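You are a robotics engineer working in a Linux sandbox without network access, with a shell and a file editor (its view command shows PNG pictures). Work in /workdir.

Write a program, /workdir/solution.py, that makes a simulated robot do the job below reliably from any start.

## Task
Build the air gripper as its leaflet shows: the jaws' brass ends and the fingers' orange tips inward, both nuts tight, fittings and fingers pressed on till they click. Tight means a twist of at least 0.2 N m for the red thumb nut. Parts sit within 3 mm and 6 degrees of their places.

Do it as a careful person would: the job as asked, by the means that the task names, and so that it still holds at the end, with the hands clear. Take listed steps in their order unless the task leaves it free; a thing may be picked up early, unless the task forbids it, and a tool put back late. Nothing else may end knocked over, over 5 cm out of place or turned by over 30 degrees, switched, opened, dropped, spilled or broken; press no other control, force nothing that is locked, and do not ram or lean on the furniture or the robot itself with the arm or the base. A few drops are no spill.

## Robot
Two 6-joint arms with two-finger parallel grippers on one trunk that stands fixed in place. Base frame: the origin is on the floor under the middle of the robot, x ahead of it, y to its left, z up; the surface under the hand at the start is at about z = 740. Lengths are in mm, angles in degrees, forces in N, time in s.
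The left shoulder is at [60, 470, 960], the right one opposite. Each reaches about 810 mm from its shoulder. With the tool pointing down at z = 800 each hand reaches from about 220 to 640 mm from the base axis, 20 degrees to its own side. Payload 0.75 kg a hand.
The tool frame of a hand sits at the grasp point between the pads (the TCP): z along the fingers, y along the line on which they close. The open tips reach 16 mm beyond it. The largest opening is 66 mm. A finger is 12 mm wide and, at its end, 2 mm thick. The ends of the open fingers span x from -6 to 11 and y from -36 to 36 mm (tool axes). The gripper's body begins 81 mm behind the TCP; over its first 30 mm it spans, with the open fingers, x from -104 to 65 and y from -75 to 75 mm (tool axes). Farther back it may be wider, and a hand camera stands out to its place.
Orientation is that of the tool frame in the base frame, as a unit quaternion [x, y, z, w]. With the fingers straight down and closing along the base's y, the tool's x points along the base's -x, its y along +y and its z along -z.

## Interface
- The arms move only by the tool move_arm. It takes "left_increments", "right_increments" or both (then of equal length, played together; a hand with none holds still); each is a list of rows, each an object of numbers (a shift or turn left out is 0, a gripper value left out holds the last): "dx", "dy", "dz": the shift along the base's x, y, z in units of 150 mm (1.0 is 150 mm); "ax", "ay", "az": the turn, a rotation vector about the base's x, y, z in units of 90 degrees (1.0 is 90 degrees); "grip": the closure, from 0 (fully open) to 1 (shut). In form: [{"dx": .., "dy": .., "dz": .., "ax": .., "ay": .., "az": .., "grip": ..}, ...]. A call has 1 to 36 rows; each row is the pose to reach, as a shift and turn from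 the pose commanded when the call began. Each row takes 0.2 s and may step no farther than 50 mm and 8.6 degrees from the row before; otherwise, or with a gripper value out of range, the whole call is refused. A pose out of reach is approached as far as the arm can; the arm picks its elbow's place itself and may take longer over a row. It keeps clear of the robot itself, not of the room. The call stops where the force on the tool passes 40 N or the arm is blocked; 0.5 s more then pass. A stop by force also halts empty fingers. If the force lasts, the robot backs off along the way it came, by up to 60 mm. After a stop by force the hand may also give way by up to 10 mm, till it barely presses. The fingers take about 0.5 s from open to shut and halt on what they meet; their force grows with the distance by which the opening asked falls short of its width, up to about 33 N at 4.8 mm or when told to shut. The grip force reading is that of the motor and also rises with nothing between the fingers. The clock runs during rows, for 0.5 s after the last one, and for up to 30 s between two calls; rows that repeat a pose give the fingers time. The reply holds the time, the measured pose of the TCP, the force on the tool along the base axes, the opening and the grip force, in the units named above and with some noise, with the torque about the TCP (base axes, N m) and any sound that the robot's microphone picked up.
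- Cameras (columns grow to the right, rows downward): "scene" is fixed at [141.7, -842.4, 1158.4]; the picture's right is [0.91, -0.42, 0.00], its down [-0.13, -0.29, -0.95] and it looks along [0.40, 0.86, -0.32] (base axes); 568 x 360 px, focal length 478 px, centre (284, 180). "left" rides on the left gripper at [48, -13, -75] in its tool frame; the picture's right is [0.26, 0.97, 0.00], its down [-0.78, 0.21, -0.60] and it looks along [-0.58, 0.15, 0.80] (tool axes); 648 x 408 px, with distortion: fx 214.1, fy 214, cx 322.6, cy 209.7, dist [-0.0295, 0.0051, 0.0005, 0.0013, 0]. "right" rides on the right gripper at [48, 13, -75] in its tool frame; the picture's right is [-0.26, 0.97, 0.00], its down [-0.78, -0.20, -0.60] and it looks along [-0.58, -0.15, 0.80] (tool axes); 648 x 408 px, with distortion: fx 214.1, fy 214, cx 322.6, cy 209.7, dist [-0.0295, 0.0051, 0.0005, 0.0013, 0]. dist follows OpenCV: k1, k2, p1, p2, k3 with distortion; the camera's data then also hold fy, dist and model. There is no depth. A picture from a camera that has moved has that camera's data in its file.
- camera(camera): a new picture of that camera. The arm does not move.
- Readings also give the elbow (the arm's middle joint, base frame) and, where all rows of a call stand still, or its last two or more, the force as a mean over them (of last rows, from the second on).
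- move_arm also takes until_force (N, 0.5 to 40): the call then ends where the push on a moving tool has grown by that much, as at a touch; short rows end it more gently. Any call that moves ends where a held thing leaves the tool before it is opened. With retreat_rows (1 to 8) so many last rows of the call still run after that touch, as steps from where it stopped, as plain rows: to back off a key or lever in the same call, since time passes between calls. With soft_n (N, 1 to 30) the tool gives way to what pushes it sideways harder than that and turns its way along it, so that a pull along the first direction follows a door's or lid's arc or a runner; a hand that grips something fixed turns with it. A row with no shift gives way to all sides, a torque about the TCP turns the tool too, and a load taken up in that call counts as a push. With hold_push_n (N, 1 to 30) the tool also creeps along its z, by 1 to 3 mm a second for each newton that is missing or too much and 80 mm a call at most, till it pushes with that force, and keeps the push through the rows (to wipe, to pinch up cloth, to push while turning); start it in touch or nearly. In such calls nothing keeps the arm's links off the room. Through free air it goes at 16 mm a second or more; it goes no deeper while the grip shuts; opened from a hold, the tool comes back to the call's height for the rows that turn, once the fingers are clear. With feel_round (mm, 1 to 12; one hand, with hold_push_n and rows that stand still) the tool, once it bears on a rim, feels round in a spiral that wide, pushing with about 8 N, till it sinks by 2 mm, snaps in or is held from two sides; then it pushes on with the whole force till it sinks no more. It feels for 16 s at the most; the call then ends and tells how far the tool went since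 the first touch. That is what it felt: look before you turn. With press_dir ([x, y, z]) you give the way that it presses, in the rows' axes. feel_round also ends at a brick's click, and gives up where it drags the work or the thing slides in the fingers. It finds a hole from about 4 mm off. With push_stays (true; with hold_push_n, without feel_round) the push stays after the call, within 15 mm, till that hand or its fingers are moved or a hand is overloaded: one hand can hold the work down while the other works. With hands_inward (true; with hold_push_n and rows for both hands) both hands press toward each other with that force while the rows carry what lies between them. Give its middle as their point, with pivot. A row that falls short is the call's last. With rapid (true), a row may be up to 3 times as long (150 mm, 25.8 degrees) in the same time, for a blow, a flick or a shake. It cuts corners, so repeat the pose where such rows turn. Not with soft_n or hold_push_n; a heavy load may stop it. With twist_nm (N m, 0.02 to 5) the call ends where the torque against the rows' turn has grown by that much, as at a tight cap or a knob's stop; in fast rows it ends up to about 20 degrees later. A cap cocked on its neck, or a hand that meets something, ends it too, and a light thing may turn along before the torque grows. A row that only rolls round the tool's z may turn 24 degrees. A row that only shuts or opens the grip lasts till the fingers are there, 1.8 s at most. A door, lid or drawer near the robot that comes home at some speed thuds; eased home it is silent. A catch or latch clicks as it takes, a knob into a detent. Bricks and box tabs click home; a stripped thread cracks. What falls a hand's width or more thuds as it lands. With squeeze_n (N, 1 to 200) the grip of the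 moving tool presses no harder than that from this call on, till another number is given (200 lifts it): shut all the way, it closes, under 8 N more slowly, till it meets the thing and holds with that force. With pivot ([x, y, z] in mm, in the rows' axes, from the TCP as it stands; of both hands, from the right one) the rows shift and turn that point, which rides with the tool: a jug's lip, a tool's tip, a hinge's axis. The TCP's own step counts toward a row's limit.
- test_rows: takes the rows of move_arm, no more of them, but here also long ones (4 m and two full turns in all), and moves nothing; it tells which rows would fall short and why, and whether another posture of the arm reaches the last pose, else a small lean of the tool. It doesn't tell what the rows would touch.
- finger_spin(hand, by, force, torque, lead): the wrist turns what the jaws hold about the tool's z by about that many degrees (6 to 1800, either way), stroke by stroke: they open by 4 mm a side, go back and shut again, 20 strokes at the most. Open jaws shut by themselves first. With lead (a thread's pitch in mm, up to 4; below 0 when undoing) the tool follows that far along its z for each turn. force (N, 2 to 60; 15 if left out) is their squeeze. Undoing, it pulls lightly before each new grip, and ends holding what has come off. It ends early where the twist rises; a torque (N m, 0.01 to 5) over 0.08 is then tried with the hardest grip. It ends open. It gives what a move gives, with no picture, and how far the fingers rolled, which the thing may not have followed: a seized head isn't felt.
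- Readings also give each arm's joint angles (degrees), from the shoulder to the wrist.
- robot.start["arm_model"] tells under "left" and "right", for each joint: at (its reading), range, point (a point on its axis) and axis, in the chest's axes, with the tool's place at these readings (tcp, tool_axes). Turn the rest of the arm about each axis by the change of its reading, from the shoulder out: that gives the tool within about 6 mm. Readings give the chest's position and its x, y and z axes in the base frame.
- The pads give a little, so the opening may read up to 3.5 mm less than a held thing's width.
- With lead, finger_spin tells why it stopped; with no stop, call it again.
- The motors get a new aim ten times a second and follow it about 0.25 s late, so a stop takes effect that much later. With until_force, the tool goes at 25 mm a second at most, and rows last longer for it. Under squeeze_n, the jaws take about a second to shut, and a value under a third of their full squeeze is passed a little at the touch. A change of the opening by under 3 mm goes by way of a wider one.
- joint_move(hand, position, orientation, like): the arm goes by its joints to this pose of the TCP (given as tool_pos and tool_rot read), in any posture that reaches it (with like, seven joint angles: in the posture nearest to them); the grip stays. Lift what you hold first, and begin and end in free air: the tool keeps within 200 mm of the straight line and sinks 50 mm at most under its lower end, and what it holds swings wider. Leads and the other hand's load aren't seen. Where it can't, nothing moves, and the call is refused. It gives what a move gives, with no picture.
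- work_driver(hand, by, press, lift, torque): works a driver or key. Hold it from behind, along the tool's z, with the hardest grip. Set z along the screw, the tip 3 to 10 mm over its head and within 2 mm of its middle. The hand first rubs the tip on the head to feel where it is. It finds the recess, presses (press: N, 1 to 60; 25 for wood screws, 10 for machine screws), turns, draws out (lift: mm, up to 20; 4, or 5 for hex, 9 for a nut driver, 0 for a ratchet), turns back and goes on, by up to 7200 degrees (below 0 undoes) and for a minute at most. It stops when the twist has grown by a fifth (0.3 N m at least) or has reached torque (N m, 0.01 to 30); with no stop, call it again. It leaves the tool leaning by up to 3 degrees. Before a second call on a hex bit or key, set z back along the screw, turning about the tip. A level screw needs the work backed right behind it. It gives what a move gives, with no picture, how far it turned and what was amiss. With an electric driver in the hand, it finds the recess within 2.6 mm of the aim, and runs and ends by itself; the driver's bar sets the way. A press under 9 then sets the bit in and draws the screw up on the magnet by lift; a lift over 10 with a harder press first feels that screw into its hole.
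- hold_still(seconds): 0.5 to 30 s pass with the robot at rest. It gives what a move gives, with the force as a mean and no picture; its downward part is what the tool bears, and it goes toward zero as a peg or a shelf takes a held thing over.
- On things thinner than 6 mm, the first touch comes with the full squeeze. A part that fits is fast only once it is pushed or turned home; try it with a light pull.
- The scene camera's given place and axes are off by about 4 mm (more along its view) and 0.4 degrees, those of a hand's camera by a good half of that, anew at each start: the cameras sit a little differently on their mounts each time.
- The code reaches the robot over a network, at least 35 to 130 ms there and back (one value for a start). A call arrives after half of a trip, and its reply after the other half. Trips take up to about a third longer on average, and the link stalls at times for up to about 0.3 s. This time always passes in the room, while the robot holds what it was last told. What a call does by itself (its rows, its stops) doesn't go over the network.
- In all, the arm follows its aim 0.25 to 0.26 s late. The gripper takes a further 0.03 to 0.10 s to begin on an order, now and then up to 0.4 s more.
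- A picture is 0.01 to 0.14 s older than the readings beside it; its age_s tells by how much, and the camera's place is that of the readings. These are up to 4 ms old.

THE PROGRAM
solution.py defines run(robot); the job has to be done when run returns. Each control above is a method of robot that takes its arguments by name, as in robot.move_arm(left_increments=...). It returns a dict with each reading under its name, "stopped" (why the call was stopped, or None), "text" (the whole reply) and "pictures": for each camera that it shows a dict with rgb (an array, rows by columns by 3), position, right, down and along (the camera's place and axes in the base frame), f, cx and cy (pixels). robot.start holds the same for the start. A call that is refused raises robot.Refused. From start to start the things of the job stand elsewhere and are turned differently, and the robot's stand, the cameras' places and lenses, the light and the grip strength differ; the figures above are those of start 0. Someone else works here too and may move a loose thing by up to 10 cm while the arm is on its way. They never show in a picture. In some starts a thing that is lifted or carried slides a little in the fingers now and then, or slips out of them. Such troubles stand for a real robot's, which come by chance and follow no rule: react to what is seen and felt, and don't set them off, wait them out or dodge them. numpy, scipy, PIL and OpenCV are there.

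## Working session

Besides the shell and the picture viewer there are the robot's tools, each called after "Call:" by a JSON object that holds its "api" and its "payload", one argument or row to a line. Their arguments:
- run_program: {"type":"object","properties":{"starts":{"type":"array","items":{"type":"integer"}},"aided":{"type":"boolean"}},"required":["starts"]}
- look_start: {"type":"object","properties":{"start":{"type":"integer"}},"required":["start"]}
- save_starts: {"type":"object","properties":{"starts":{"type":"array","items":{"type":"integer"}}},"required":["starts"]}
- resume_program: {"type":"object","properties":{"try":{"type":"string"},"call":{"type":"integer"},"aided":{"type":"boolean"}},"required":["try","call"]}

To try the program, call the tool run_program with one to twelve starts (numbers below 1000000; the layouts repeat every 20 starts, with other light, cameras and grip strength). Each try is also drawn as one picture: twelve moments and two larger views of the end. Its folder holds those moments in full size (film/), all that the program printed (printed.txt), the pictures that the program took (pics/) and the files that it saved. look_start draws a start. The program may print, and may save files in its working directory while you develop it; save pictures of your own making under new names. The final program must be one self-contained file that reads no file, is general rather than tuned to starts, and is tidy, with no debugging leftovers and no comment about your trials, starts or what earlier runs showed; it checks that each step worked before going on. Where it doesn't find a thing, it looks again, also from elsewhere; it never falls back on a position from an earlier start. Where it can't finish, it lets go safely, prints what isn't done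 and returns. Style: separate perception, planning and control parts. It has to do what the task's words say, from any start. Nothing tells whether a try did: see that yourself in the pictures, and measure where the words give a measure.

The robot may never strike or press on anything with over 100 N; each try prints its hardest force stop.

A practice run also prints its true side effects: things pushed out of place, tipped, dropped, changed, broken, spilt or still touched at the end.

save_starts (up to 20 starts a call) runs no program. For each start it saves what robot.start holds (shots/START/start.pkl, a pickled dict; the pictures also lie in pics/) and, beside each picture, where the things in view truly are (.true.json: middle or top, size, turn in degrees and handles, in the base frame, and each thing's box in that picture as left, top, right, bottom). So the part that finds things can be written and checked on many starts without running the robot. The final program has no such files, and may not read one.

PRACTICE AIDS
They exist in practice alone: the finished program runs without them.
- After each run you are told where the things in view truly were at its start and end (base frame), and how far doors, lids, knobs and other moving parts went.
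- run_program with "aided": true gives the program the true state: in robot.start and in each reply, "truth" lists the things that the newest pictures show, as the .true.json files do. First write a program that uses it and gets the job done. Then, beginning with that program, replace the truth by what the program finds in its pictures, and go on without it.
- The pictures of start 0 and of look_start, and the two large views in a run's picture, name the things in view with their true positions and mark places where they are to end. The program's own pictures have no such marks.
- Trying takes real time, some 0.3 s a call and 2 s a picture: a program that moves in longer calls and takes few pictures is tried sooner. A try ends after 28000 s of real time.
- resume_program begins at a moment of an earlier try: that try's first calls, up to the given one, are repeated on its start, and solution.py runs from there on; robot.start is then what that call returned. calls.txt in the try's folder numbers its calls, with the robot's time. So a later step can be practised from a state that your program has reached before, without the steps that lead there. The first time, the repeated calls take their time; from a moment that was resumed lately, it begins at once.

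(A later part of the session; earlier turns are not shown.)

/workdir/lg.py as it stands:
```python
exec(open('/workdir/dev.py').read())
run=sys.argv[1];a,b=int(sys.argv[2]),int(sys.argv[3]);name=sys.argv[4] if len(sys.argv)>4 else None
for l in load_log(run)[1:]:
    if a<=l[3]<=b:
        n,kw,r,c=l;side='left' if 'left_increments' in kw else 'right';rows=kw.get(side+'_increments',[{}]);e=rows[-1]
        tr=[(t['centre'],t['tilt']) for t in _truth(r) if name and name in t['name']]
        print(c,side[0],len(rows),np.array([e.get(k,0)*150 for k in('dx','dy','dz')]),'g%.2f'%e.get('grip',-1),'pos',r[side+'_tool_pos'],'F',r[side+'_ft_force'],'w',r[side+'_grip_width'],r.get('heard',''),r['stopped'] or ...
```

```bash
cd /workdir && ls && wc -l src/*.py && cat build.sh && python3 lg.py 019_start47 53 60 fitting
```

```text
build.sh
cams3.pkl
dev.py
devtail.py
dims1.py
ed.py
ex.py
ex1.py
ex2.py
ex_base.py
exb.py
exd.py
fd.py
fd1.py
fd2.py
lg.py
mont.py
nt.sh
nt2.sh
old
pics
runs
shots
solution.py
src
st3.py
start0
t1.py
t10.py
t11.py
t12.py
t13.py
t14.py
t15.py
t16.py
t17.py
t18.py
t19.py
t2.py
t20.py
t21.py
t22.py
t23.py
t24.py
t25.py
t3.py
t4.py
t5.py
t6.py
t7.py
t8.py
t9.py
v
vw.py
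vw2.py
   178 src/a_geometry.py
   134 src/b_shapes.py
   181 src/c_models.py
   248 src/d_vision.py
   135 src/e_filter.py
   370 src/f_world.py
   391 src/g_planning.py
   130 src/h_control.py
   443 src/i_job.py
  2210 total
#!/bin/bash
# usage: build.sh experiment.py [run call]   |   build.sh final
cd /workdir
if [ "$1" = final ]; then cat src/*.py | grep -v '# dev$' > solution.py; else
{ cat src/*.py devtail.py; if [ -n "$2" ]; then echo "RESUME=('$2',$3)"; else echo "RESUME=None"; fi; cat $1; } > solution.py; fi
python3 -c "import ast;ast.parse(open('solution.py').read())" && wc -l solution.py
53 r 3 [ -2.8  -2.7 -10.9] g1.00 pos [481.6, -109.2, 807.0] F [1.8, 1.1, 5.0] w 12.3   [([482.0, -95.0, 796.0], 2), ([450.0, 120.0, 761.0], 0)]
54 r 2 [ 0.  -0.1 -4.5] g1.00 pos [481.3, -110.1, 800.7] F [-0.6, 0.3, 3.8] w 12.3   [([482.0, -95.0, 790.0], 2), ([450.0, 120.0, 761.0], 0)]
55 r 2 [ 0.  -0.1 -4.5] g1.00 pos [481.7, -109.8, 798.9] F [0.3, 1.1, 6.1] w 12.3   [([483.0, -95.0, 788.0], 2), ([450.0, 120.0, 761.0], 0)]
56 r 3 [ 0.  -0.2 -6. ] g1.00 pos [482.0, -109.4, 798.6] F [-5.2, -4.6, 15.5] w 12.3   [([483.0, -95.0, 788.0], 1), ([450.0, 120.0, 761.0], 0)]
57 r 3 [ 0.  -0.2 -6. ] g1.00 pos [482.6, -109.1, 798.4] F [-9.8, -7.6, 22.7] w 12.0 snap  [([483.0, -95.0, 788.0], 1), ([450.0, 120.0, 761.0], 0)]
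58 r 1 [ 2.4  1.7 15.2] g1.00 pos [482.6, -109.2, 798.5] F [-2.9, -1.7, 9.6] w 12.4 pop  [([483.0, -95.0, 788.0], 2), ([450.0, 120.0, 761.0], 0)]
59 r 4 [ 4.8  6.  41.2] g1.00 pos [483.2, -108.0, 819.9] F [-0.1, 0.7, -5.9] w 12.4   [([484.0, -94.0, 809.0], 1), ([450.0, 120.0, 761.0], 0)]
60 r 2 [ -7.5  -4.3 -20.4] g1.00 pos [480.8, -111.4, 816.2] F [-6.9, -5.7, 1.5] w 12.4   [([482.0, -97.0, 805.0], 2), ([450.0, 120.0, 761.0], 0)]
```

```bash
cd /workdir && cat src/i_job.py
```

```text
# ======================================================================================
# Control: the job
# ======================================================================================

PARKS = {"left": tool_pose((270, 300, 980)), "right": tool_pose((320, -330, 960))}
LOOKOUTS = {
    "left": [((400, 110, 925), 0), ((330, 130, 925), 0), ((480, 130, 925), 30)],
    "right": [((420, -130, 925), 0), ((400, -300, 925), 0), ((560, -300, 925), 0), ((540, -230, 925), 60),
              ((560, -340, 900), -50), ((600, -260, 900), 20), ((330, -220, 925), -40)],
}
ROUND_ABOUT = [((-45, 0), 0), ((-120, 0), 0), ((10, -70), 50), ((0, 70), -50), ((50, 0), 0)]
TRAVEL_FLOOR = TABLE_Z + 40
WIDE_SEARCH = (1.0, 4.0)
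MOST_RISE = 3.5
MOST_CARRIES, MOST_STROKES, FIRM_STROKES = 10, 60, 4
LONG_STROKE, SHORT_STROKE = 296, 48
FIRST_TWIST, FIRM_TWIST, MOST_TWIST = 0.15, 0.28, 0.5
NUT_HOLD = HOLDS["nut"][0]
NUT_OPENING = NUT_HOLD.width + 12


class Unfinished(Exception):
    """The job can't go on."""


class Job:
    def __init__(self, robot):
        self.robot, self.world = robot, World(robot.start)
        self.planner = Planner(self.world)
        self.arms = {side: Arm(robot, hand) for side, hand in self.world.hands.items()}
        self.seats = seats_in_order(self.world.one("body"))
        self.parked = set()

    # Getting about

    def hulls(self, arm, opening=None):
        load = self.world.held_by(arm.hand)
        hulls = hand_hulls(round(opening or arm.hand.width))
        return hulls + [Hull(apply(load.place.value, load.kind.corners))] if load else hulls

    def travel(self, arm, goal, opening=None):
        arm.travel(self.planner.room(floor=TRAVEL_FLOOR), goal, self.hulls(arm, opening), opening)

    def park(self, arm):
        for _ in range(3):
            if arm.side not in self.parked:
                try:
                    self.travel(arm, PARKS[arm.side])
                    self.parked.add(arm.side)
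                except Setback:
                    arm.lift(40)

    def go(self, arm, goal, opening=None):
        """Takes one hand to a pose, after the other has made room."""
        for other in self.arms.values():
            if other is not arm:
                self.park(other)
        self.parked.discard(arm.side)
        self.travel(arm, within_reach(arm.hand.linkage, goal), opening)

    def line_up(self, arm, goal, tolerance):
        """Sinks to a pose in free air, and corrects what it is off sideways."""
        for _ in range(3):
            arm.approach(goal, 3.0 if arm.tool[2, 3] - goal[2, 3] < 25 else 6.0)
            off = gap(goal, arm.tool)
            note("lined up", off)  # dev
            if np.linalg.norm(off[:2]) < tolerance:
                return
            goal = raised(goal, -min(1.0, off[2] + 1.0)) if off[2] > -1 else goal

    def back_off(self, arm, opening, height=28):
        with contextlib.suppress(Setback):
            arm.set_opening(opening)
        arm.settle()
        arm.lift(height)

    # Looking

    def look(self, arm, *but):
        """Takes a picture and learns from it of all things, but for the given ones."""
        reply = self.robot.camera(camera=arm.side)
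        view = self.world.take_in(reply["pictures"][arm.side], arm.side, *but)
        _looked(self, view, reply, but)  # dev
        return view

    def look_from(self, side, spot, yaw):
        arm, room = self.arms[side], self.planner.room()
        tool = tool_pose(spot, yaw)
        while room.clearance(within_reach(arm.hand.linkage, tool, EASY_SLACK), hand_hulls(OPEN_WIDTH)) < 20:
            tool = raised(tool, 10)
        with contextlib.suppress(Setback):
            self.go(arm, within_reach(arm.hand.linkage, tool, 20.0), OPEN_WIDTH)
        return self.look(arm)

    def survey(self):
        world = self.world
        for spot, yaw in LOOKOUTS["left"]:
            world.find(self.look_from("left", spot, yaw), "board")
            if world.one("board").known:
                break
        for number, (spot, yaw) in enumerate(LOOKOUTS["right"]):
            view = self.look_from("right", spot, yaw)
            world.find(view, "body")
            world.find_leaflet(view)
            for name in ("guide", "cover", *(("finger", "jaw") if number > 0 else ())):
                world.find(view, name)
            if all(thing.known for thing in world.things):
                break
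        _report(self)  # dev
        self.seek_missing()
        if not world.one("body").known:
            raise Unfinished("the body wasn't found")

    def seek(self, thing):
        """Looks for a thing round the place where it was last, then all over the table."""
        lookouts = [(side, spot, yaw) for side in LOOKOUTS for spot, yaw in LOOKOUTS[side]]
        if thing.met:
            last = thing.pose[:2, 3]
            side = "left" if last[1] > 0 else "right"
            lookouts.sort(key=lambda lookout: np.linalg.norm(lookout[1][:2] - last))
            lookouts[:0] = [(side, (*(last + shift), TABLE_Z + 90), yaw) for shift, yaw in ROUND_ABOUT]
        thing.sought = True
        for lookout in lookouts:
            self.world.find(self.look_from(*lookout), thing.kind.name, thorough=True)
            if thing.known:
                return

    def seek_missing(self):
        for thing in self.world.things:
            if thing.kind.keys and not thing.known and not thing.sought:
                self.seek(thing)

    def sight_goal(self, plan):
        """Sees from close by that the thing is about where the plan takes it from."""
        thing, planned = plan.thing, plan.take
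        view = self.look(self.arms[plan.side], thing)
        seen = self.world.observe(view, thing, WIDE_SEARCH)
        _sighted(self, view, thing)  # dev
        if not seen:
            self.world.lose(thing)
            self.world.find(view, thing.kind.name, thorough=True)
        if not seen or np.abs(gap(plan.take, planned)).max() > 10:
            raise Setback(f"the {thing.kind.name} isn't where it was")

    def sight_load(self, plan):
        """Sees how the thing sits in the fingers."""
        arm = self.arms[plan.side]
        self.check_grip(arm, plan.hold)
        view = self.look(arm)
        self.world.observe(view, plan.thing, WIDE_SEARCH)
        _sighted(self, view, plan.thing)  # dev
        note("in hand", gap(plan.thing.place.value, inverse(plan.grasp)))  # dev

    def rise(self, arm, thing):
        """How far a part is seen above its place. A part that seems high or doesn't show gets a second look."""
        rises = []
        for _ in range(2):
            rise = self.world.rise(self.look(arm, thing), thing)
            if rise is not None and rise < MOST_RISE:
                return rise
            rises.append(rise)
            arm.lift(15)
        return 0.0 if None in rises else min(rises)

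    # Taking and putting

    @staticmethod
    def check_grip(arm, hold):
        if not -4.5 < arm.hand.width - hold.width < 2.5:
            raise Setback("the fingers don't hold the part")

    def pick(self, plan):
        arm, thing = self.arms[plan.side], plan.thing
        clearing = plan.clearing(thing.pose)
        self.go(arm, raised(plan.take, clearing + 10), min(plan.hold.width + GRASP_PLAY, OPEN_WIDTH))
        self.sight_goal(plan)
        self.line_up(arm, raised(plan.take, clearing), 3.5)
        arm.approach(plan.take)
        note("at take, off", gap(plan.take, arm.tool))  # dev
        if np.linalg.norm(gap(plan.take, arm.tool)[:3]) > 10:
            raise Setback("the hand doesn't get to the part")
        arm.set_opening(0)
        note("closed", arm.hand.width, arm.reply[arm.side + "_grasp_force"], gap(plan.take, arm.tool))  # dev
        self.world.take_up(thing, arm.hand, plan.spin, plan.hold.point, plan.grasp)
        self.check_grip(arm, plan.hold)
        arm.lift(22)
        if plan.seat:
            self.sight_load(plan)

    def let_go(self, plan, place, shift):
        arm = self.arms[plan.side]
        self.world.put_down(plan.thing, place, shift)
        self.back_off(arm, plan.hold.width + RELEASE_PLAY, plan.clearing(place) + 4)

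    def set_down(self, plan):
        arm, thing = self.arms[plan.side], plan.thing
        self.go(arm, raised(plan.put, 14))
        self.sight_load(plan)
        if not self.planner.suits(plan):
            raise Setback("the place on the mat isn't free any more")
        plan.goal = levelled(thing.pose, plan.goal)
        arm.glide(raised(plan.put, -2), 3.0)
        note("down, off", gap(plan.put, arm.tool), arm.force)  # dev
        if self.height(plan) > 10:
            raise Setback("the part doesn't get down to the mat")
        self.let_go(plan, levelled(thing.pose, plan.goal), 1.5)
        thing.staged = not lies(thing.pose)

    # Fitting the parts

    def height(self, plan):
        """How far the held part still is above where the hand is to bring it."""
        return self.arms[plan.side].tool[2, 3] - plan.put[2, 3]

    def sink(self, plan, height, stir):
        """Lowers the part to a height. If it catches, it is stirred under that light push."""
        arm = self.arms[plan.side]
        goal = raised(plan.put, height)
        arm.glide(goal, 3.0)
        note("sunk to", round(height, 1), gap(goal, arm.tool), arm.force)  # dev
        if self.height(plan) < max(height + 3.2, 3.0):
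            return
        angles = np.radians(np.arange(0, 541, 36))
        arm.follow([nudged(goal, np.r_[radius * np.cos(angle), radius * np.sin(angle), 0, 0, 0, 0])
                    for angle, radius in zip(angles, stir * np.sin(angles / 3) ** 2)])
        note("STIRRED", gap(goal, arm.tool), arm.force)  # dev
        if self.height(plan) > max(height + 3.2, 3.0):
            raise Setback(f"the {plan.seat.name} catches on its way in")

    def press_home(self, plan):
        """Pushes harder and harder until the part clicks."""
        arm = self.arms[plan.side]
        for beyond in (9, 15, 22, 30):
            if arm.clicked:
                break
            arm.glide(raised(plan.put, -beyond), 3.0)
            note("pushed, off", gap(plan.put, arm.tool), arm.force)  # dev
        arm.ease()
        note("eased, off", gap(plan.put, arm.tool), arm.force)  # dev
        if not arm.clicked:
            raise Setback(f"the {plan.seat.name} doesn't click")

    def insert(self, plan, attempt):
        arm, seat = self.arms[plan.side], plan.seat
        mouth = seat.depth - seat.short
        if attempt == 0 or apart(plan.put, arm.tool) > 15:
            self.go(arm, raised(plan.put, mouth + 16))
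            self.sight_load(plan)
        self.line_up(arm, raised(plan.put, mouth + 8), 5.0)
        self.sight_load(plan)
        if not self.planner.suits(plan):
            raise Setback(f"the {seat.name} sits badly in the fingers")
        self.line_up(arm, raised(plan.put, mouth + 4), 1.5)
        arm.clicked = False
        for height in np.linspace(mouth - 5, -3, int((mouth - 2) / 7) + 1 + (mouth > 4)):
            self.sink(plan, height, 3.0 + attempt)
        self.check_grip(arm, plan.hold)
        if seat.clicks:
            self.press_home(plan)
        if seat.threaded:
            arm.follow(self.planner.arc(arm.hand.true_for(arm.aim), seat.pose[:3, 3], -1, SHORT_STROKE))
        self.let_go(plan, plan.end if seat.threaded else seat.pose @ plan.goal, 0.5)
        self.check_seat(plan)

    def check_seat(self, plan):
        arm, thing, seat = self.arms[plan.side], plan.thing, plan.seat
        rise = self.rise(arm, thing)
        note("SEATED", seat.name, round(rise, 1))  # dev
        if not (arm.clicked if seat.clicks else rise < MOST_RISE):
            self.world.put_down(thing, raised(thing.pose, rise), 0.5)
            raise Setback(f"the {seat.name} didn't stay down")
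        thing.seat, seat.part = seat, thing

    # Tightening the nuts

    def wind_back(self, seat, height, stroke, depth):
        """Brings the open hand round the nut to where a clockwise stroke begins, and returns that stroke."""
        arm, axis = self.arms["right"], seat.pose[:3, 3]
        start = self.planner.winding_grasp(seat, height, stroke, depth)
        if np.linalg.norm(gap(start, arm.tool)[:3]) > 20 or arm.tool[2, 3] > start[2, 3] + 12:
            self.go(arm, raised(start, 24), NUT_OPENING)
            self.look(arm, seat.part)
            self.line_up(arm, raised(start, 16), 2.5)
        else:
            tools = [start] + self.planner.arc(start, axis, -1, LONG_STROKE)
            here = np.argmax([tool[:3, 1] @ arm.tool[:3, 1] for tool in tools])
            arm.follow(tools[here::-1], NUT_OPENING)
            arm.settle()
        note("back", gap(start, arm.tool))  # dev
        if np.abs(gap(start, arm.tool)[:3]).max() > 3.0:
            arm.approach(start, 3.0)
        return self.planner.arc(start, axis, -1, stroke)

    def run_down(self, seat, height):
        """One long stroke. Returns the nut's new height and whether it has begun to resist."""
        arm = self.arms["right"]
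        stroke = self.wind_back(seat, height, min(360 * height / THREAD_PITCH + SHORT_STROKE, LONG_STROKE), 2)
        resists = not arm.follow(stroke, 0, twist_nm=FIRST_TWIST)
        if not resists:
            self.check_grip(arm, NUT_HOLD)
        left_out = (angle_about(UP, stroke[-1][:3, 1], arm.tool[:3, 1]) + 20) % 360 - 20
        note("turned", round(ARC_STEP * len(stroke) - left_out), "RESISTS" * resists, "height", round(height, 1), "twist", round(arm.twist, 2), arm.force, arm.hand.width, gap(stroke[-1], arm.tool), _nut(seat))  # dev
        return max(height - THREAD_PITCH * (ARC_STEP * len(stroke) - left_out) / 360, 0.0), resists

    def wrench(self, seat, height):
        """One short stroke with a deep grip, step by step. Returns the highest twist once the grip has settled."""
        arm = self.arms["right"]
        stroke = self.wind_back(seat, height, SHORT_STROKE, 7)
        arm.set_opening(0)
        twists = []
        for tool, short in itertools.product(stroke, (ARC_STEP / 2, 0)):
            arm.follow([about(seat.pose[:3, 3], short * UP) @ tool])
            self.check_grip(arm, NUT_HOLD)
            twists.append(arm.twist)
            if arm.twist > MOST_TWIST:
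                break
        note("wrenched", " ".join(f"{t:.2f}" for t in twists), arm.force, arm.hand.width, gap(tool, arm.tool), _nut(seat))  # dev
        return max(twists[2:] or twists)

    def tighten(self, seat):
        """Screws the nut down until it has stood a firm twist in several strokes, and tells whether it has.

        The twist counts from what the wrist reads while the nut turns freely.
        """
        arm, nut = self.arms["right"], seat.part
        height, resists, idle, firm, setbacks = THREAD_LENGTH, False, [0.0], 0, 0
        for _ in range(MOST_STROKES):
            try:
                if height > 0 and not resists:
                    height, resists = self.run_down(seat, height)
                    idle += [] if resists else [arm.twist]
                else:
                    twist = self.wrench(seat, height) - np.median(idle)
                    resists = twist > FIRST_TWIST + 0.05
                    firm = firm + (twist > FIRM_TWIST) if resists else 0
                setbacks = 0
            except Setback as setback:
                note("SETBACK in tighten", setback)  # dev
                self.back_off(arm, NUT_OPENING)
                setbacks += 1
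            if firm == FIRM_STROKES or setbacks == 4:
                break
        self.back_off(arm, NUT_OPENING)
        if setbacks and height > THREAD_LENGTH - 1:
            self.world.lose(nut, nut.pose)
            seat.part = None
            return False
        self.world.put_down(nut, seat.pose, 0.3)
        note("TIGHT", firm, round(np.median(idle), 2), _nut(seat))  # dev
        return self.rise(arm, nut) < MOST_RISE and firm == FIRM_STROKES

    # The whole job

    def deliver(self, plan):
        """Brings the held thing to its seat; if that fails again and again, to the mat, to be taken anew."""
        arm, last = self.arms[plan.side], 5
        for attempt in range(last + 1):
            try:
                return self.insert(plan, attempt) if plan.seat else self.set_down(plan)
            except Setback as setback:
                if not plan.thing.holder or attempt == last:
                    raise
                print(f"Trying again: {setback}.")
                note("SETBACK in deliver", setback)  # dev
                self.check_grip(arm, plan.hold)
                arm.settle()
                arm.lift(max(plan.seat.depth - plan.seat.short + 10 - self.height(plan), 10) if plan.seat else 15)
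                if attempt >= 2 or not self.planner.suits(plan):
                    self.planner.divert(plan)

    def carry_out(self, plan):
        """Tries a plan. After a setback the hand is empty and clear."""
        note("PLAN", plan.thing.kind.name, plan.side, "lean", plan.lean, "*" * plan.hold.skewed, "yaw", round(yaw_of(plan.take)), "seat" if plan.seat else (plan.goal[:2, 3], round(tilt_of(plan.goal))), round(plan.cost))  # dev
        arm, thing, take = self.arms[plan.side], plan.thing, plan.take
        hints = [thing.pose, *([plan.end, plan.seat.pose @ plan.goal] if plan.seat else [])]
        try:
            self.pick(plan)
            self.deliver(plan)
        except Setback as setback:
            print(f"Starting over with the {thing.kind.name}: {setback}.")
            note("SETBACK", setback)  # dev
            self.planner.failed.append(take)
            if thing.holder:
                self.world.lose(thing, *hints)
            self.back_off(arm, max(arm.opening, plan.hold.width + RELEASE_PLAY))

    def choose(self, seat):
        """The next plan toward filling a seat. A part that is already there comes first."""
        self.seek_missing()
        spare = [thing for thing in self.world.all(seat.name) if not thing.seat]
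        for looked_again in (False, True):
            known = [thing for thing in spare if thing.known]
            known = [thing for thing in known if apart(thing.pose, seat.pose) < 12] or known
            plans = list(filter(None, (self.planner.next_move(thing, seat) for thing in known)))
            if plans:
                return min(plans, key=lambda plan: (not plan.seat, plan.cost))
            for thing in spare if not looked_again else ():
                self.world.lose(thing, thing.pose)
                self.seek(thing)
        raise Unfinished(f"no {seat.name} was found within reach")

    def fill(self, seat):
        for _ in range(MOST_CARRIES):
            self.carry_out(self.choose(seat))
            seat.done = bool(seat.part) and (not seat.threaded or self.tighten(seat))
            if seat.part:
                return
        raise Unfinished(f"the {seat.name} doesn't go to its place")

    def clear_surroundings(self):
        """Parts that the growing gripper would make harder to reach are fetched to the mat first."""
        for name in ("jaw", "finger"):
            last = max(number for number, seat in enumerate(self.seats) if seat.name == name)
            for thing in self.world.all(name):
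                if thing.known:
                    now, later = self.planner.to_mat(thing), Planner(self.world, self.seats[:last]).to_mat(thing)
                    if now and (not later or later.cost > now.cost + 3):
                        self.carry_out(now)

    def build(self):
        self.survey()
        self.clear_surroundings()
        for seat in self.seats:
            self.fill(seat)

    def withdraw(self):
        for arm in self.arms.values():
            self.park(arm)


def run(robot):
    robot = _tap(robot)  # dev
    job = Job(robot)
    return _dev_run(job)  # dev
    try:
        job.build()
    except Unfinished as trouble:
        print(f"Can't go on: {trouble}.")
    job.withdraw()
    undone = [seat.name for seat in job.seats if not seat.done]
    print(f"Not fitted or not tight: {', '.join(undone)}." if undone else "The gripper is built.")
```

```bash
cd /workdir && cat src/h_control.py && cat src/g_planning.py
```

```text
# ======================================================================================
# Control: one arm
# ======================================================================================

ROW_UNITS = np.array([150.0, 150, 150, 90, 90, 90])
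ROW_KEYS = ("dx", "dy", "dz", "ax", "ay", "az")
MOST_ROWS = 34
FRICTION_LAG = np.array([0.1, 1.0, 0.3, 0.22, 0.12, 0.12])


class Setback(Exception):
    """A step didn't go as planned; it may be tried again."""


class Arm:
    """Moves a hand to true poses.

    Friction keeps each joint behind its order by a small angle, in the direction it last turned. The
    order leads by that angle, so that the tool goes straight even where a joint turns round. aim is the
    reading that the present order should give in free air. twist is the torque that the wrist feels
    against a clockwise turn.
    """

    def __init__(self, robot, hand):
        self.robot, self.hand, self.side = robot, hand, hand.side
        self.aim = hand.read
        self.lead = np.zeros(6)
        self.reply = robot.start  # dev
        self.twist = 0.0
        self.opening = OPEN_WIDTH
        self.clicked = False

    @property
    def tool(self):
        return self.hand.true_for(self.hand.read)

    @property  # dev
    def force(self):  # dev
        return np.array(self.reply[f"{self.side}_ft_force"])  # dev

    def take_in(self, reply):
        self.reply = reply  # dev
        for sound in re.findall("snap|click|pop", reply.get("heard") or ""):
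            self.clicked = sound != "pop"
        self.hand.move_to(read_pose(reply, self.side))
        self.hand.width = reply[f"{self.side}_grip_width"]
        self.twist = -self.hand.read[:3, 2] @ reply[f"{self.side}_torque"]
        return reply

    def order(self, aim, lead):
        """The shoulder's friction grows with the reach."""
        linkage = self.hand.linkage
        reach = np.linalg.norm((linkage.wrist(aim) - linkage.shoulder)[:2])
        return linkage.bent(aim, lead * FRICTION_LAG * (1, 0.3 + reach / 800, 1, 1, 1, 1))

    def leading(self, aims, keep_lead):
        """Rows for the aims, as (order, aim, lead); a step that is too long for one row takes several."""
        rows = [(self.order(self.aim, self.lead), self.aim, self.lead)]
        for aim in aims:
            last_order, last_aim, last_lead = rows[-1]
            turned = np.linalg.solve(self.hand.linkage.slopes(aim), gap(aim, last_aim))
            lead = last_lead if keep_lead else np.clip(last_lead + turned / 0.04, -1, 1)
            step = gap(self.order(aim, lead), last_order)
            count = int(max(np.linalg.norm(step[:3]) / 48, np.linalg.norm(step[3:]) / 8.4)) + 1
            rows += [(nudged(last_order, step * k / count), nudged(last_aim, gap(aim, last_aim) * k / count),
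                      last_lead + (lead - last_lead) * k / count) for k in range(1, count + 1)]
        return rows[1:]

    def play(self, aims, opening=None, keep_lead=False, **options):
        """Runs through the aims, in as many calls as it takes. Returns False if the twist asked for stopped it."""
        if opening is not None:
            self.opening = float(np.clip(opening, 0, OPEN_WIDTH))
        rows = self.leading(aims, keep_lead)
        while rows:
            start = self.order(self.aim, self.lead)
            steps = [gap(order, start) for order, _, _ in rows[:MOST_ROWS]]
            increments = [dict(zip(ROW_KEYS, (step / ROW_UNITS).tolist()), grip=1 - self.opening / OPEN_WIDTH)
                          for step in itertools.takewhile(lambda step: np.linalg.norm(step[3:]) < 165, steps)]
            try:
                reply = self.take_in(self.robot.move_arm(**{f"{self.side}_increments": increments}, **options))
            except self.robot.Refused as refusal:
                raise Setback(refusal) from refusal
            _, self.aim, self.lead = rows[len(increments) - 1]
            del rows[:len(increments)]
            if reply["stopped"]:
                self.lead = np.zeros(6)
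                self.settle()
                if "torque grew" in reply["stopped"]:
                    return False
                raise Setback(reply["stopped"])
        return True

    def settle(self):
        """Takes the reading as the aim; right only where the tool hangs free."""
        self.aim = self.hand.read

    def ease(self):
        """Takes most of the push off, but never pulls: the order still leads the way it last went."""
        self.play([self.hand.read], keep_lead=True)

    def follow(self, tools, opening=None, **options):
        """Runs through true poses, after the fingers have gone to the opening if one is given."""
        aims = [self.aim] * (opening is not None) + [self.hand.read_for(tool) for tool in tools]
        return self.play(aims, opening, **options)

    def glide(self, tool, pace):
        """Goes straight to a true pose, by about pace mm a row."""
        step = gap(self.hand.read_for(tool), self.aim)
        count = int(max(np.linalg.norm(step[:3]) / pace, np.linalg.norm(step[3:]) / min(0.5 * pace, 8))) + 1
        self.play([nudged(self.aim, step * (k + 1) / count) for k in range(count)])

    def approach(self, tool, pace=4.0):
        """Glides through free air."""
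        self.glide(tool, pace)
        self.settle()

    def travel(self, room, goal, hulls, opening=None):
        tools = way(self.hand.linkage, room, hulls, self.hand.true_for(self.aim), goal)
        self.play([self.hand.read_for(tool) for tool in tools], opening)
        self.settle()

    def lift(self, height):
        """Rises as far as it is let; the step after it finds out what is amiss."""
        with contextlib.suppress(Setback):
            self.approach(within_reach(self.hand.linkage, raised(self.tool, height), 7.0), 6.0)

    def set_opening(self, opening):
        self.play([self.aim], opening)


# ======================================================================================
# Planning: room, reach and ways
# ======================================================================================

DOWN = np.diag([-1.0, 1.0, -1.0])
PINCH = np.array([PAD_X, 0.0, 13.0])
LEAST_SLACK, EASY_SLACK = 10.0, 38.0
LEAST_ELBOW_RISE = 51.0
STAND_EDGE, STAND_BERTH = np.array([171.0, 794.0]), 38.0
HAND_BOXES = {
    "rail": ((-27, 27), (-76, 76), (-112, -80)),
    "camera": ((25, 65), (-27, 27), (-93, -67)),
    "bracket": ((-112, -27), (-28, 28), (-137, -90)),
    "wrist": ((-38, 38), (-38, 38), (-235, -112)),
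}


def tool_pose(pinch, yaw=0.0, lean=0.0):
    """The tool with its pads at a point, turned about the vertical, then leaning about the line they close on."""
    rotation = turn((0, 0, yaw)) @ turn((0, -lean, 0)) @ DOWN
    return pose(pinch - rotation @ PINCH, rotation)


class Hull:
    """A convex piece of the hand or its load, in the tool's frame, that is to keep a margin."""

    def __init__(self, points, margin=0.0):
        self.points, self.margin = np.asarray(points, float), margin
        self.planes = np.unique(ConvexHull(self.points).equations.round(4), axis=0)


@functools.cache
def hand_hulls(width):
    hulls = [Hull(list(itertools.product(*box)), 5.0) for box in HAND_BOXES.values()]
    for shape, margin in ((FINGER_BLADE, 0.0), (FINGER_KNUCKLE, 2.0)):
        hulls += [Hull(points, margin) for points in both_fingers(shape, width)]
    return hulls


@functools.cache
def wire_points(kind):
    """Points along all edges of a kind's solids."""
    points = []
    for _, corners in kind.shape.solids:
        lower, upper = np.split(corners[::max(1, len(corners) // 24)], 2)
        for starts, ends in ((lower, upper), (lower, np.roll(lower, 1, 0)), (upper, np.roll(upper, 1, 0))):
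            for start, end in zip(starts, ends):
                points.append(np.linspace(start, end, int(np.linalg.norm(end - start) / 4) + 2))
    return np.concatenate(points)


class Room:
    """The table, the things on it and the robot's stand, as obstacles."""

    FAR = 40.0

    def __init__(self, placed, floor):
        """placed lists (kind, pose)."""
        self.floor = floor
        self.points = np.concatenate([apply(place, wire_points(kind)) for kind, place in placed] + [np.zeros((0, 3))])
        shape = Shape()
        for kind, place in placed:
            shape.include(kind.shape, place, edges=False)
        self.planes = [planes for planes, _ in shape.solids]
        self.low = np.array([corners.min(0) for _, corners in shape.solids]).reshape(-1, 3) - self.FAR
        self.high = np.array([corners.max(0) for _, corners in shape.solids]).reshape(-1, 3) + self.FAR

    def clearance(self, tool, hulls):
        """About the smallest distance between the hulls and the obstacles."""
        corners = apply(tool, np.concatenate([hull.points for hull in hulls]))
        margins = np.concatenate([np.full(len(hull.points), hull.margin) for hull in hulls])
        off_stand = np.linalg.norm(np.maximum(corners[:, ::2] - STAND_EDGE, 0), axis=1) - STAND_BERTH
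        least = min(self.FAR, (corners[:, 2] - self.floor - margins).min(), (off_stand - margins).min())
        near = ((corners[:, None] > self.low) & (corners[:, None] < self.high)).all(2)
        for index in np.flatnonzero(near.any(0)):
            planes, chosen = self.planes[index], near[:, index]
            least = min(least, ((corners[chosen] @ planes[:, :3].T - planes[:, 3]).max(1) - margins[chosen]).min())
        within = ((self.points > corners.min(0) - self.FAR) & (self.points < corners.max(0) + self.FAR)).all(1)
        points = apply(inverse(tool), self.points[within])
        for hull in hulls if len(points) else ():
            least = min(least, (points @ hull.planes[:, :3].T + hull.planes[:, 3]).max(1).min() - hull.margin)
        return least


def strain(linkage, tool):
    """What a pose of the tool asks of an arm; infinite where it can't be taken."""
    slack = linkage.slack(tool)
    if slack < LEAST_SLACK:
        return np.inf
    stretch = 0.04 * max(EASY_SLACK - slack, 0) ** 2 + 6 * max(LEAST_SLACK + 6 - slack, 0)
    twist, pitch, roll = np.abs(linkage.wrist_angles(tool))
    if twist > 80 or not 14 < pitch < 115 or roll > 163 or linkage.elbow(tool)[2] - linkage.shoulder[2] < LEAST_ELBOW_RISE:
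        return np.inf
    return stretch + 0.1 * twist + 0.05 * roll + 0.3 * max(roll - 110, 0) + 0.5 * max(30 - pitch, 0)


def within_reach(linkage, tool, slack=LEAST_SLACK):
    """The pose, drawn toward the shoulder on its level as far as it must be."""
    line = linkage.wrist(tool) - linkage.shoulder
    span = linkage.upper_arm + linkage.forearm - slack
    excess = np.linalg.norm(line[:2]) - np.sqrt(max(span ** 2 - line[2] ** 2, 0))
    return pose(tool[:3, 3] - max(excess, 0) * unit(line * (1, 1, 0)), tool[:3, :3])


def blend(linkage, start, end, share):
    """A pose between two others, on a way that keeps the wrist's roll within its range."""
    along = unit((1 - share) * start[:3, 2] + share * end[:3, 2])
    position = (1 - share) * start[:3, 3] + share * end[:3, 3]
    swing = np.cross(start[:3, 2], along)
    tool = pose(position, turn(unit(swing) * np.degrees(np.arcsin(np.linalg.norm(swing)))) @ start[:3, :3])
    roll = (1 - share) * linkage.wrist_angles(start)[2] + share * linkage.wrist_angles(end)[2]
    return pose(position, turn(along * (roll - linkage.wrist_angles(tool)[2])) @ tool[:3, :3])


def leg(linkage, start, end, first=12.0, last=12.0, fastest=42.0):
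    """Poses from one to another whose steps, in mm, grow from the first and shrink to the last."""
    step = gap(end, start)
    roll = abs(linkage.wrist_angles(end)[2] - linkage.wrist_angles(start)[2])
    swing = np.degrees(np.arccos(np.clip(start[:3, 2] @ end[:3, 2], -1, 1)))
    length = max(np.linalg.norm(step[:3]), 5.5 * max(np.linalg.norm(step[3:]), np.hypot(roll, swing)), 1e-3)
    marks = [0.0]
    while marks[-1] < length:
        marks.append(marks[-1] + min(fastest, first + 0.7 * marks[-1], last + 0.4 * (length - marks[-1])))
    if np.linalg.norm(step[3:]) < 10 and roll < 90:
        return [nudged(start, step * mark / marks[-1]) for mark in marks[1:]]
    return [blend(linkage, start, end, mark / marks[-1]) for mark in marks[1:-1]] + [end]


def way(linkage, room, hulls, start, goal):
    """Poses that lead clear of the room from the start to the goal and come down on it from above.

    They keep away from the stretched arm, which is slow to follow.
    """
    near_goal = within_reach(linkage, raised(goal, 12))
    best = (-np.inf, None)
    for height in (0, 810, 845, 880, 915, 950, 1000):
        over_start = within_reach(linkage, raised(start, max(height - start[2, 3], 0)), 28.0)
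        over_goal = within_reach(linkage, raised(goal, max(height - goal[2, 3], 28)), 28.0)
        rise = leg(linkage, start, over_start, 14, 25) if height > start[2, 3] else []
        across = leg(linkage, over_start if rise else start, over_goal, 25, 20)
        across = [within_reach(linkage, tool, 22.0) for tool in across]
        fall = leg(linkage, over_goal, near_goal, 16, 7) + leg(linkage, near_goal, goal, 6, 4)
        margin = min(room.clearance(raised(tool, -8), hulls) for tool in across)
        best = max(best, (margin, rise + across + fall), key=lambda option: option[0])
        if margin > 14:
            break
    return best[1]


# ======================================================================================
# Planning: grasps and seats
# ======================================================================================

class Hold:
    """A way to pinch a thing: the point on it, the turn of the hand about its z and its width there.

    A skewed hold meets a square part on its edges, which is a last resort for reaching it.
    """

    def __init__(self, point, yaw, width, for_seat=True):
        self.point, self.yaw, self.width = np.array(point, float), yaw, width
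        self.skewed = yaw % 90 != 0
        self.for_seat = for_seat and not self.skewed


HOLDS = {
    "fitting": [Hold((0, 0, 20), 0, 14)],
    "sensor": [Hold((0, 0, 31), 0, 13)],
    "piston": [Hold((0, 0, 19), 0, 12)],
    "guide": [Hold((0, 0, 8), 90, 48)],
    "jaw": [Hold((0, 0, 21), yaw + skew, 13 if skew else 12) for skew in (0, -20, 20) for yaw in (0, 90, 180, 270)],
    "cover": [Hold((0, 0, 3), 90, 48)],
    "nut": [Hold((-2, 0, 19), 0, 25)],
    "finger": [*(Hold((0, 0, 36), yaw + skew, 21 if skew else 18.5) for skew in (0, -15, 15) for yaw in (90, 270)),
               *(Hold((0, 5.6, 42), yaw, 30, for_seat=False) for yaw in (0, 180))],
}
GRASP_PLAY, RELEASE_PLAY = 16.0, 8.0
MAT_GRAZE, MOST_LEAN = 2.5, 62.0
EASY_COST, SKEW_COST = 40.0, 30.0
STAGES = {"left": (330, -50), "right": (400, -240)}
ARC_STEP, ARC_SLACK = 8, 26.0
THREAD_LENGTH, THREAD_PITCH = 7.4, 1.25


class Seat:
    """Where a part belongs: on which thing and where on it.

    Its guidance begins at depth above that place. The hand brings it down to the height short, from
    where it falls or is screwed home.
    """

    def __init__(self, name, base, place, depth, short=0.0, clicks=False):
        self.name, self.base, self.place = name, base, place
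        self.depth, self.short, self.clicks = depth, short, clicks
        self.threaded = name == "nut"
        self.part, self.done = None, False

    @property
    def pose(self):
        base = self.base.part or self.base if isinstance(self.base, Seat) else self.base
        return base.pose @ self.place


def seats_in_order(body):
    """The leaflet's steps."""
    fittings = [Seat("fitting", body, pose((x, y, z - 11)), 11, clicks=True) for x, y, z in PORTS[::-1]]
    sensors = [Seat("sensor", body, pose((x, y, z - 20)), 20) for x, y, z in SENSOR_HOLES[::-1]]
    piston = Seat("piston", body, pose((0, 0, BLOCK_TOP - 20)), 20, short=7)
    guide = Seat("guide", body, pose((0, 0, BLOCK_TOP)), STUD_TOP - BLOCK_TOP)
    jaws = [Seat("jaw", guide, upright(0, side * 23.5, 4, 90 + 90 * side), 12) for side in (1, -1)]
    cover = Seat("cover", body, pose((0, 0, BLOCK_TOP + GUIDE_HEIGHT)), 19)
    nuts = [Seat("nut", body, pose((0, side * STUD_Y, BLOCK_TOP + GUIDE_HEIGHT + COVER_HEIGHT)), 9, short=THREAD_LENGTH)
            for side in (-1, 1)]
    fingers = [Seat("finger", jaw, pose((0, 0, 18)), 13, clicks=True) for jaw in jaws]
    return [*fittings, *sensors, piston, guide, *jaws, cover, *nuts, *fingers]


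class Plan:
    """One carrying of a thing: by which hand, held how, taken under which of its turns, and to what pose."""

    def __init__(self, side, thing, hold, lean, spin, goal, cost):
        self.side, self.thing, self.hold, self.lean = side, thing, hold, lean
        self.spin, self.goal, self.cost = spin, goal, cost
        self.grasp = tool_pose(hold.point, hold.yaw, lean)
        self.seat = None

    @property
    def end(self):
        """The thing's pose at its goal, as it is known now."""
        return raised(self.seat.pose, self.seat.short) @ self.goal if self.seat else self.goal

    @property
    def put(self):
        """The tool's pose that brings the thing there, as it sits in the hand now."""
        return self.end @ inverse(self.thing.place.value)

    def clearing(self, place):
        """How far the hand has to rise for its tips to be clear above the thing at a pose."""
        return ((self.thing.kind.corners - self.hold.point) @ place[2, :3]).max() + 8

    @property
    def take(self):
        """The tool's pose at the thing, as it is known now."""
        return self.thing.pose @ spun(self.spin) @ self.grasp


def cheapest(plans):
    return min(filter(None, plans), key=lambda plan: plan.cost, default=None)


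class Planner:
    """Chooses grasps that serve both where a thing is and where it has to go.

    foreseen are seats that count as filled. failed are poses of the tool that led to a setback.
    """

    def __init__(self, world, foreseen=()):
        self.world = world
        self.foreseen = [(KINDS[seat.name], seat.pose) for seat in foreseen]
        self.failed = []

    def room(self, *but, also=(), floor=TABLE_Z - MAT_GRAZE):
        placed = [(thing.kind, thing.pose) for thing in self.world.known(*but) if not thing.holder]
        return Room([*placed, *self.foreseen, *also], floor)

    def effort(self, side, tool, rise):
        """The cost of a pose at which the hand takes or leaves a thing, and above which it must be able to rise."""
        linkage = self.world.hands[side].linkage
        lean, roll = 180 - tilt_of(tool), abs(np.degrees(np.arcsin(tool[2, 1])))
        if lean > MOST_LEAN or roll > 20 or linkage.slack(raised(tool, rise)) < LEAST_SLACK:
            return np.inf
        failures = sum(np.abs(gap(tool, other)).max() < 7 for other in self.failed)
        return strain(linkage, tool) + 0.5 * lean + roll + 25 * failures

    def best_turn(self, side, room, places, grasp, opening, rise):
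        """Among poses of a thing, the cost and index of the one that a hand serves best with that grasp."""
        tools = [place @ grasp for place in places]
        costs = [self.effort(side, tool, rise) for tool in tools]
        best = (np.inf, None)
        for index in np.argsort(costs):
            if costs[index] >= best[0]:
                break
            clearance = min(room.clearance(raised(tools[index], height), hand_hulls(opening)) for height in (0, rise / 2))
            if clearance > 1.5:
                best = min(best, (costs[index] + 3 * max(5 - clearance, 0), index), key=lambda option: option[0])
        return best

    def carry(self, side, thing, start, goals, depth, holds, leans):
        """The best plan for one hand to take the thing from a pose to one of the goal poses, or None."""
        room, room_there = self.room(thing, also=[(thing.kind, start)]), self.room(thing)
        starts = [start @ spun(angle) for angle in thing.kind.turns]
        best = None
        for lean, hold in itertools.product(sorted(leans, key=abs), holds):
            extra = SKEW_COST * hold.skewed
            if best and best.cost <= extra + abs(lean) * (not lies(start)):
                continue
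            grasp = tool_pose(hold.point, hold.yaw, lean)
            take, spin = self.best_turn(side, room, starts, grasp, min(hold.width + GRASP_PLAY, OPEN_WIDTH), 25)
            if spin is None:
                continue
            put, goal = self.best_turn(side, room_there, goals, grasp, hold.width + RELEASE_PLAY, depth + 15)
            if goal is not None and (not best or take + put + extra < best.cost):
                best = Plan(side, thing, hold, lean, thing.kind.turns[spin], goals[goal], take + put + extra)
        return best

    def to_seat(self, thing, seat):
        goals = [raised(seat.pose, seat.short) @ spun(angle) for angle in thing.kind.turns]
        holds = [hold for hold in HOLDS[seat.name] if hold.for_seat]
        leans = range(0 if seat.threaded else -28, 29, 4)
        plan = self.carry("right", thing, thing.pose, goals, seat.depth - seat.short, holds, leans)
        if plan:
            plan.seat, plan.goal = seat, inverse(raised(seat.pose, seat.short)) @ plan.goal
        return plan

    def mat_goals(self, side, thing, rest):
        """Poses for the thing, so resting, on a place of the mat that has room round it and suits the right hand."""
        points = self.room(thing).points
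        spots = np.array(list(itertools.product(range(290, 461, 10), range(-380, 61, 10))), float)
        free = cKDTree(points[:, :2]).query(spots)[0] - thing.kind.radius
        costs = np.linalg.norm(spots - STAGES[side], axis=1) + 4 * np.maximum(45 - free, 0) + 1000 * (free < 15)
        x, y = spots[costs.argmin()]
        step = 15 if thing.kind.round and not lies(rest) else 30
        return [upright(x, y, TABLE_Z, angle) @ rest for angle in range(-180, 180, step)]

    def stand_up(self, side, thing, start):
        """A plan that stands the thing upright where the right hand can take it to its seat."""
        leans = range(-60, 61, 5)
        return self.carry(side, thing, start, self.mat_goals(side, thing, thing.kind.rests[0]), 0, HOLDS[thing.kind.name], leans)

    def lay_ready(self, side, thing):
        """A plan that lays a fallen thing on its side in such a way that the same hand can then stand it up."""
        plans = []
        for rest in thing.kind.rests:
            if 60 < tilt_of(rest) < 120:
                goals = [goal for goal in self.mat_goals(side, thing, rest) if self.stand_up(side, thing, goal)]
                leans = range(-175, 181, 5)
                plans.append(self.carry(side, thing, thing.pose, goals, 0, HOLDS[thing.kind.name], leans))
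        return cheapest(plans)

    def to_mat(self, thing):
        plan = cheapest(self.stand_up(side, thing, thing.pose) for side in STAGES)
        if plan or not lies(thing.pose):
            return plan
        return self.lay_ready("right", thing) or self.lay_ready("left", thing)

    def next_move(self, thing, seat):
        """Straight to the seat where that is easy, else by way of the mat."""
        direct = self.to_seat(thing, seat)
        if direct and (direct.cost < EASY_COST or thing.staged):
            return direct
        return self.to_mat(thing) or direct

    def suits(self, plan):
        """Whether the hand can still finish a plan, with the thing as it now sits in the fingers."""
        opening = plan.hold.width + RELEASE_PLAY
        return (np.isfinite(strain(self.world.hands[plan.side].linkage, plan.put))
                and self.room().clearance(plan.put, hand_hulls(opening)) > -1.5)

    def divert(self, plan):
        """Changes a plan so that the held thing goes to the mat: upright if the hand can, else as it hangs."""
        thing, grasp = plan.thing, inverse(plan.thing.place.value)
        for rest in (thing.kind.rests[0], thing.kind.resting(thing.pose[:3, :3])):
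            goals = self.mat_goals(plan.side, thing, rest)
            index = self.best_turn(plan.side, self.room(), goals, grasp, plan.hold.width + RELEASE_PLAY, 15)[1]
            if index is not None:
                break
        plan.seat, plan.goal = None, goals[len(goals) // 2 if index is None else index]

    def arc(self, tool, axis, sense, most):
        """Poses, one at least, by which the right hand swings about an upright axis as far as it easily can."""
        hand, tools = self.world.hands["right"], []
        for angle in np.arange(ARC_STEP, most + 1, ARC_STEP):
            swung = about(axis, (0, 0, sense * angle)) @ tool
            read = hand.read_for(swung)
            if tools and (strain(hand.linkage, read) > 30 or hand.linkage.slack(read) < ARC_SLACK):
                break
            tools.append(swung)
        return tools

    def winding_grasp(self, seat, height, stroke, depth):
        """The hand, that much deeper than usual, at a nut that high over its seat, wound back for a clockwise stroke."""
        axis = raised(seat.pose, height)[:3, 3]
        outward = heading(axis - self.world.hands["right"].linkage.shoulder)
        options = []
        for lean in range(0, 29, 2):
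            middle = pose(axis) @ spun(outward) @ tool_pose(HOLDS["nut"][0].point, 0, lean) @ pose((0, 0, depth))
            tools = self.arc(middle, axis, 1, stroke / 2)
            options.append((2 * ARC_STEP * len(tools) / stroke - lean / 100, tools[-1]))
        return max(options, key=lambda option: option[0])[1]
```

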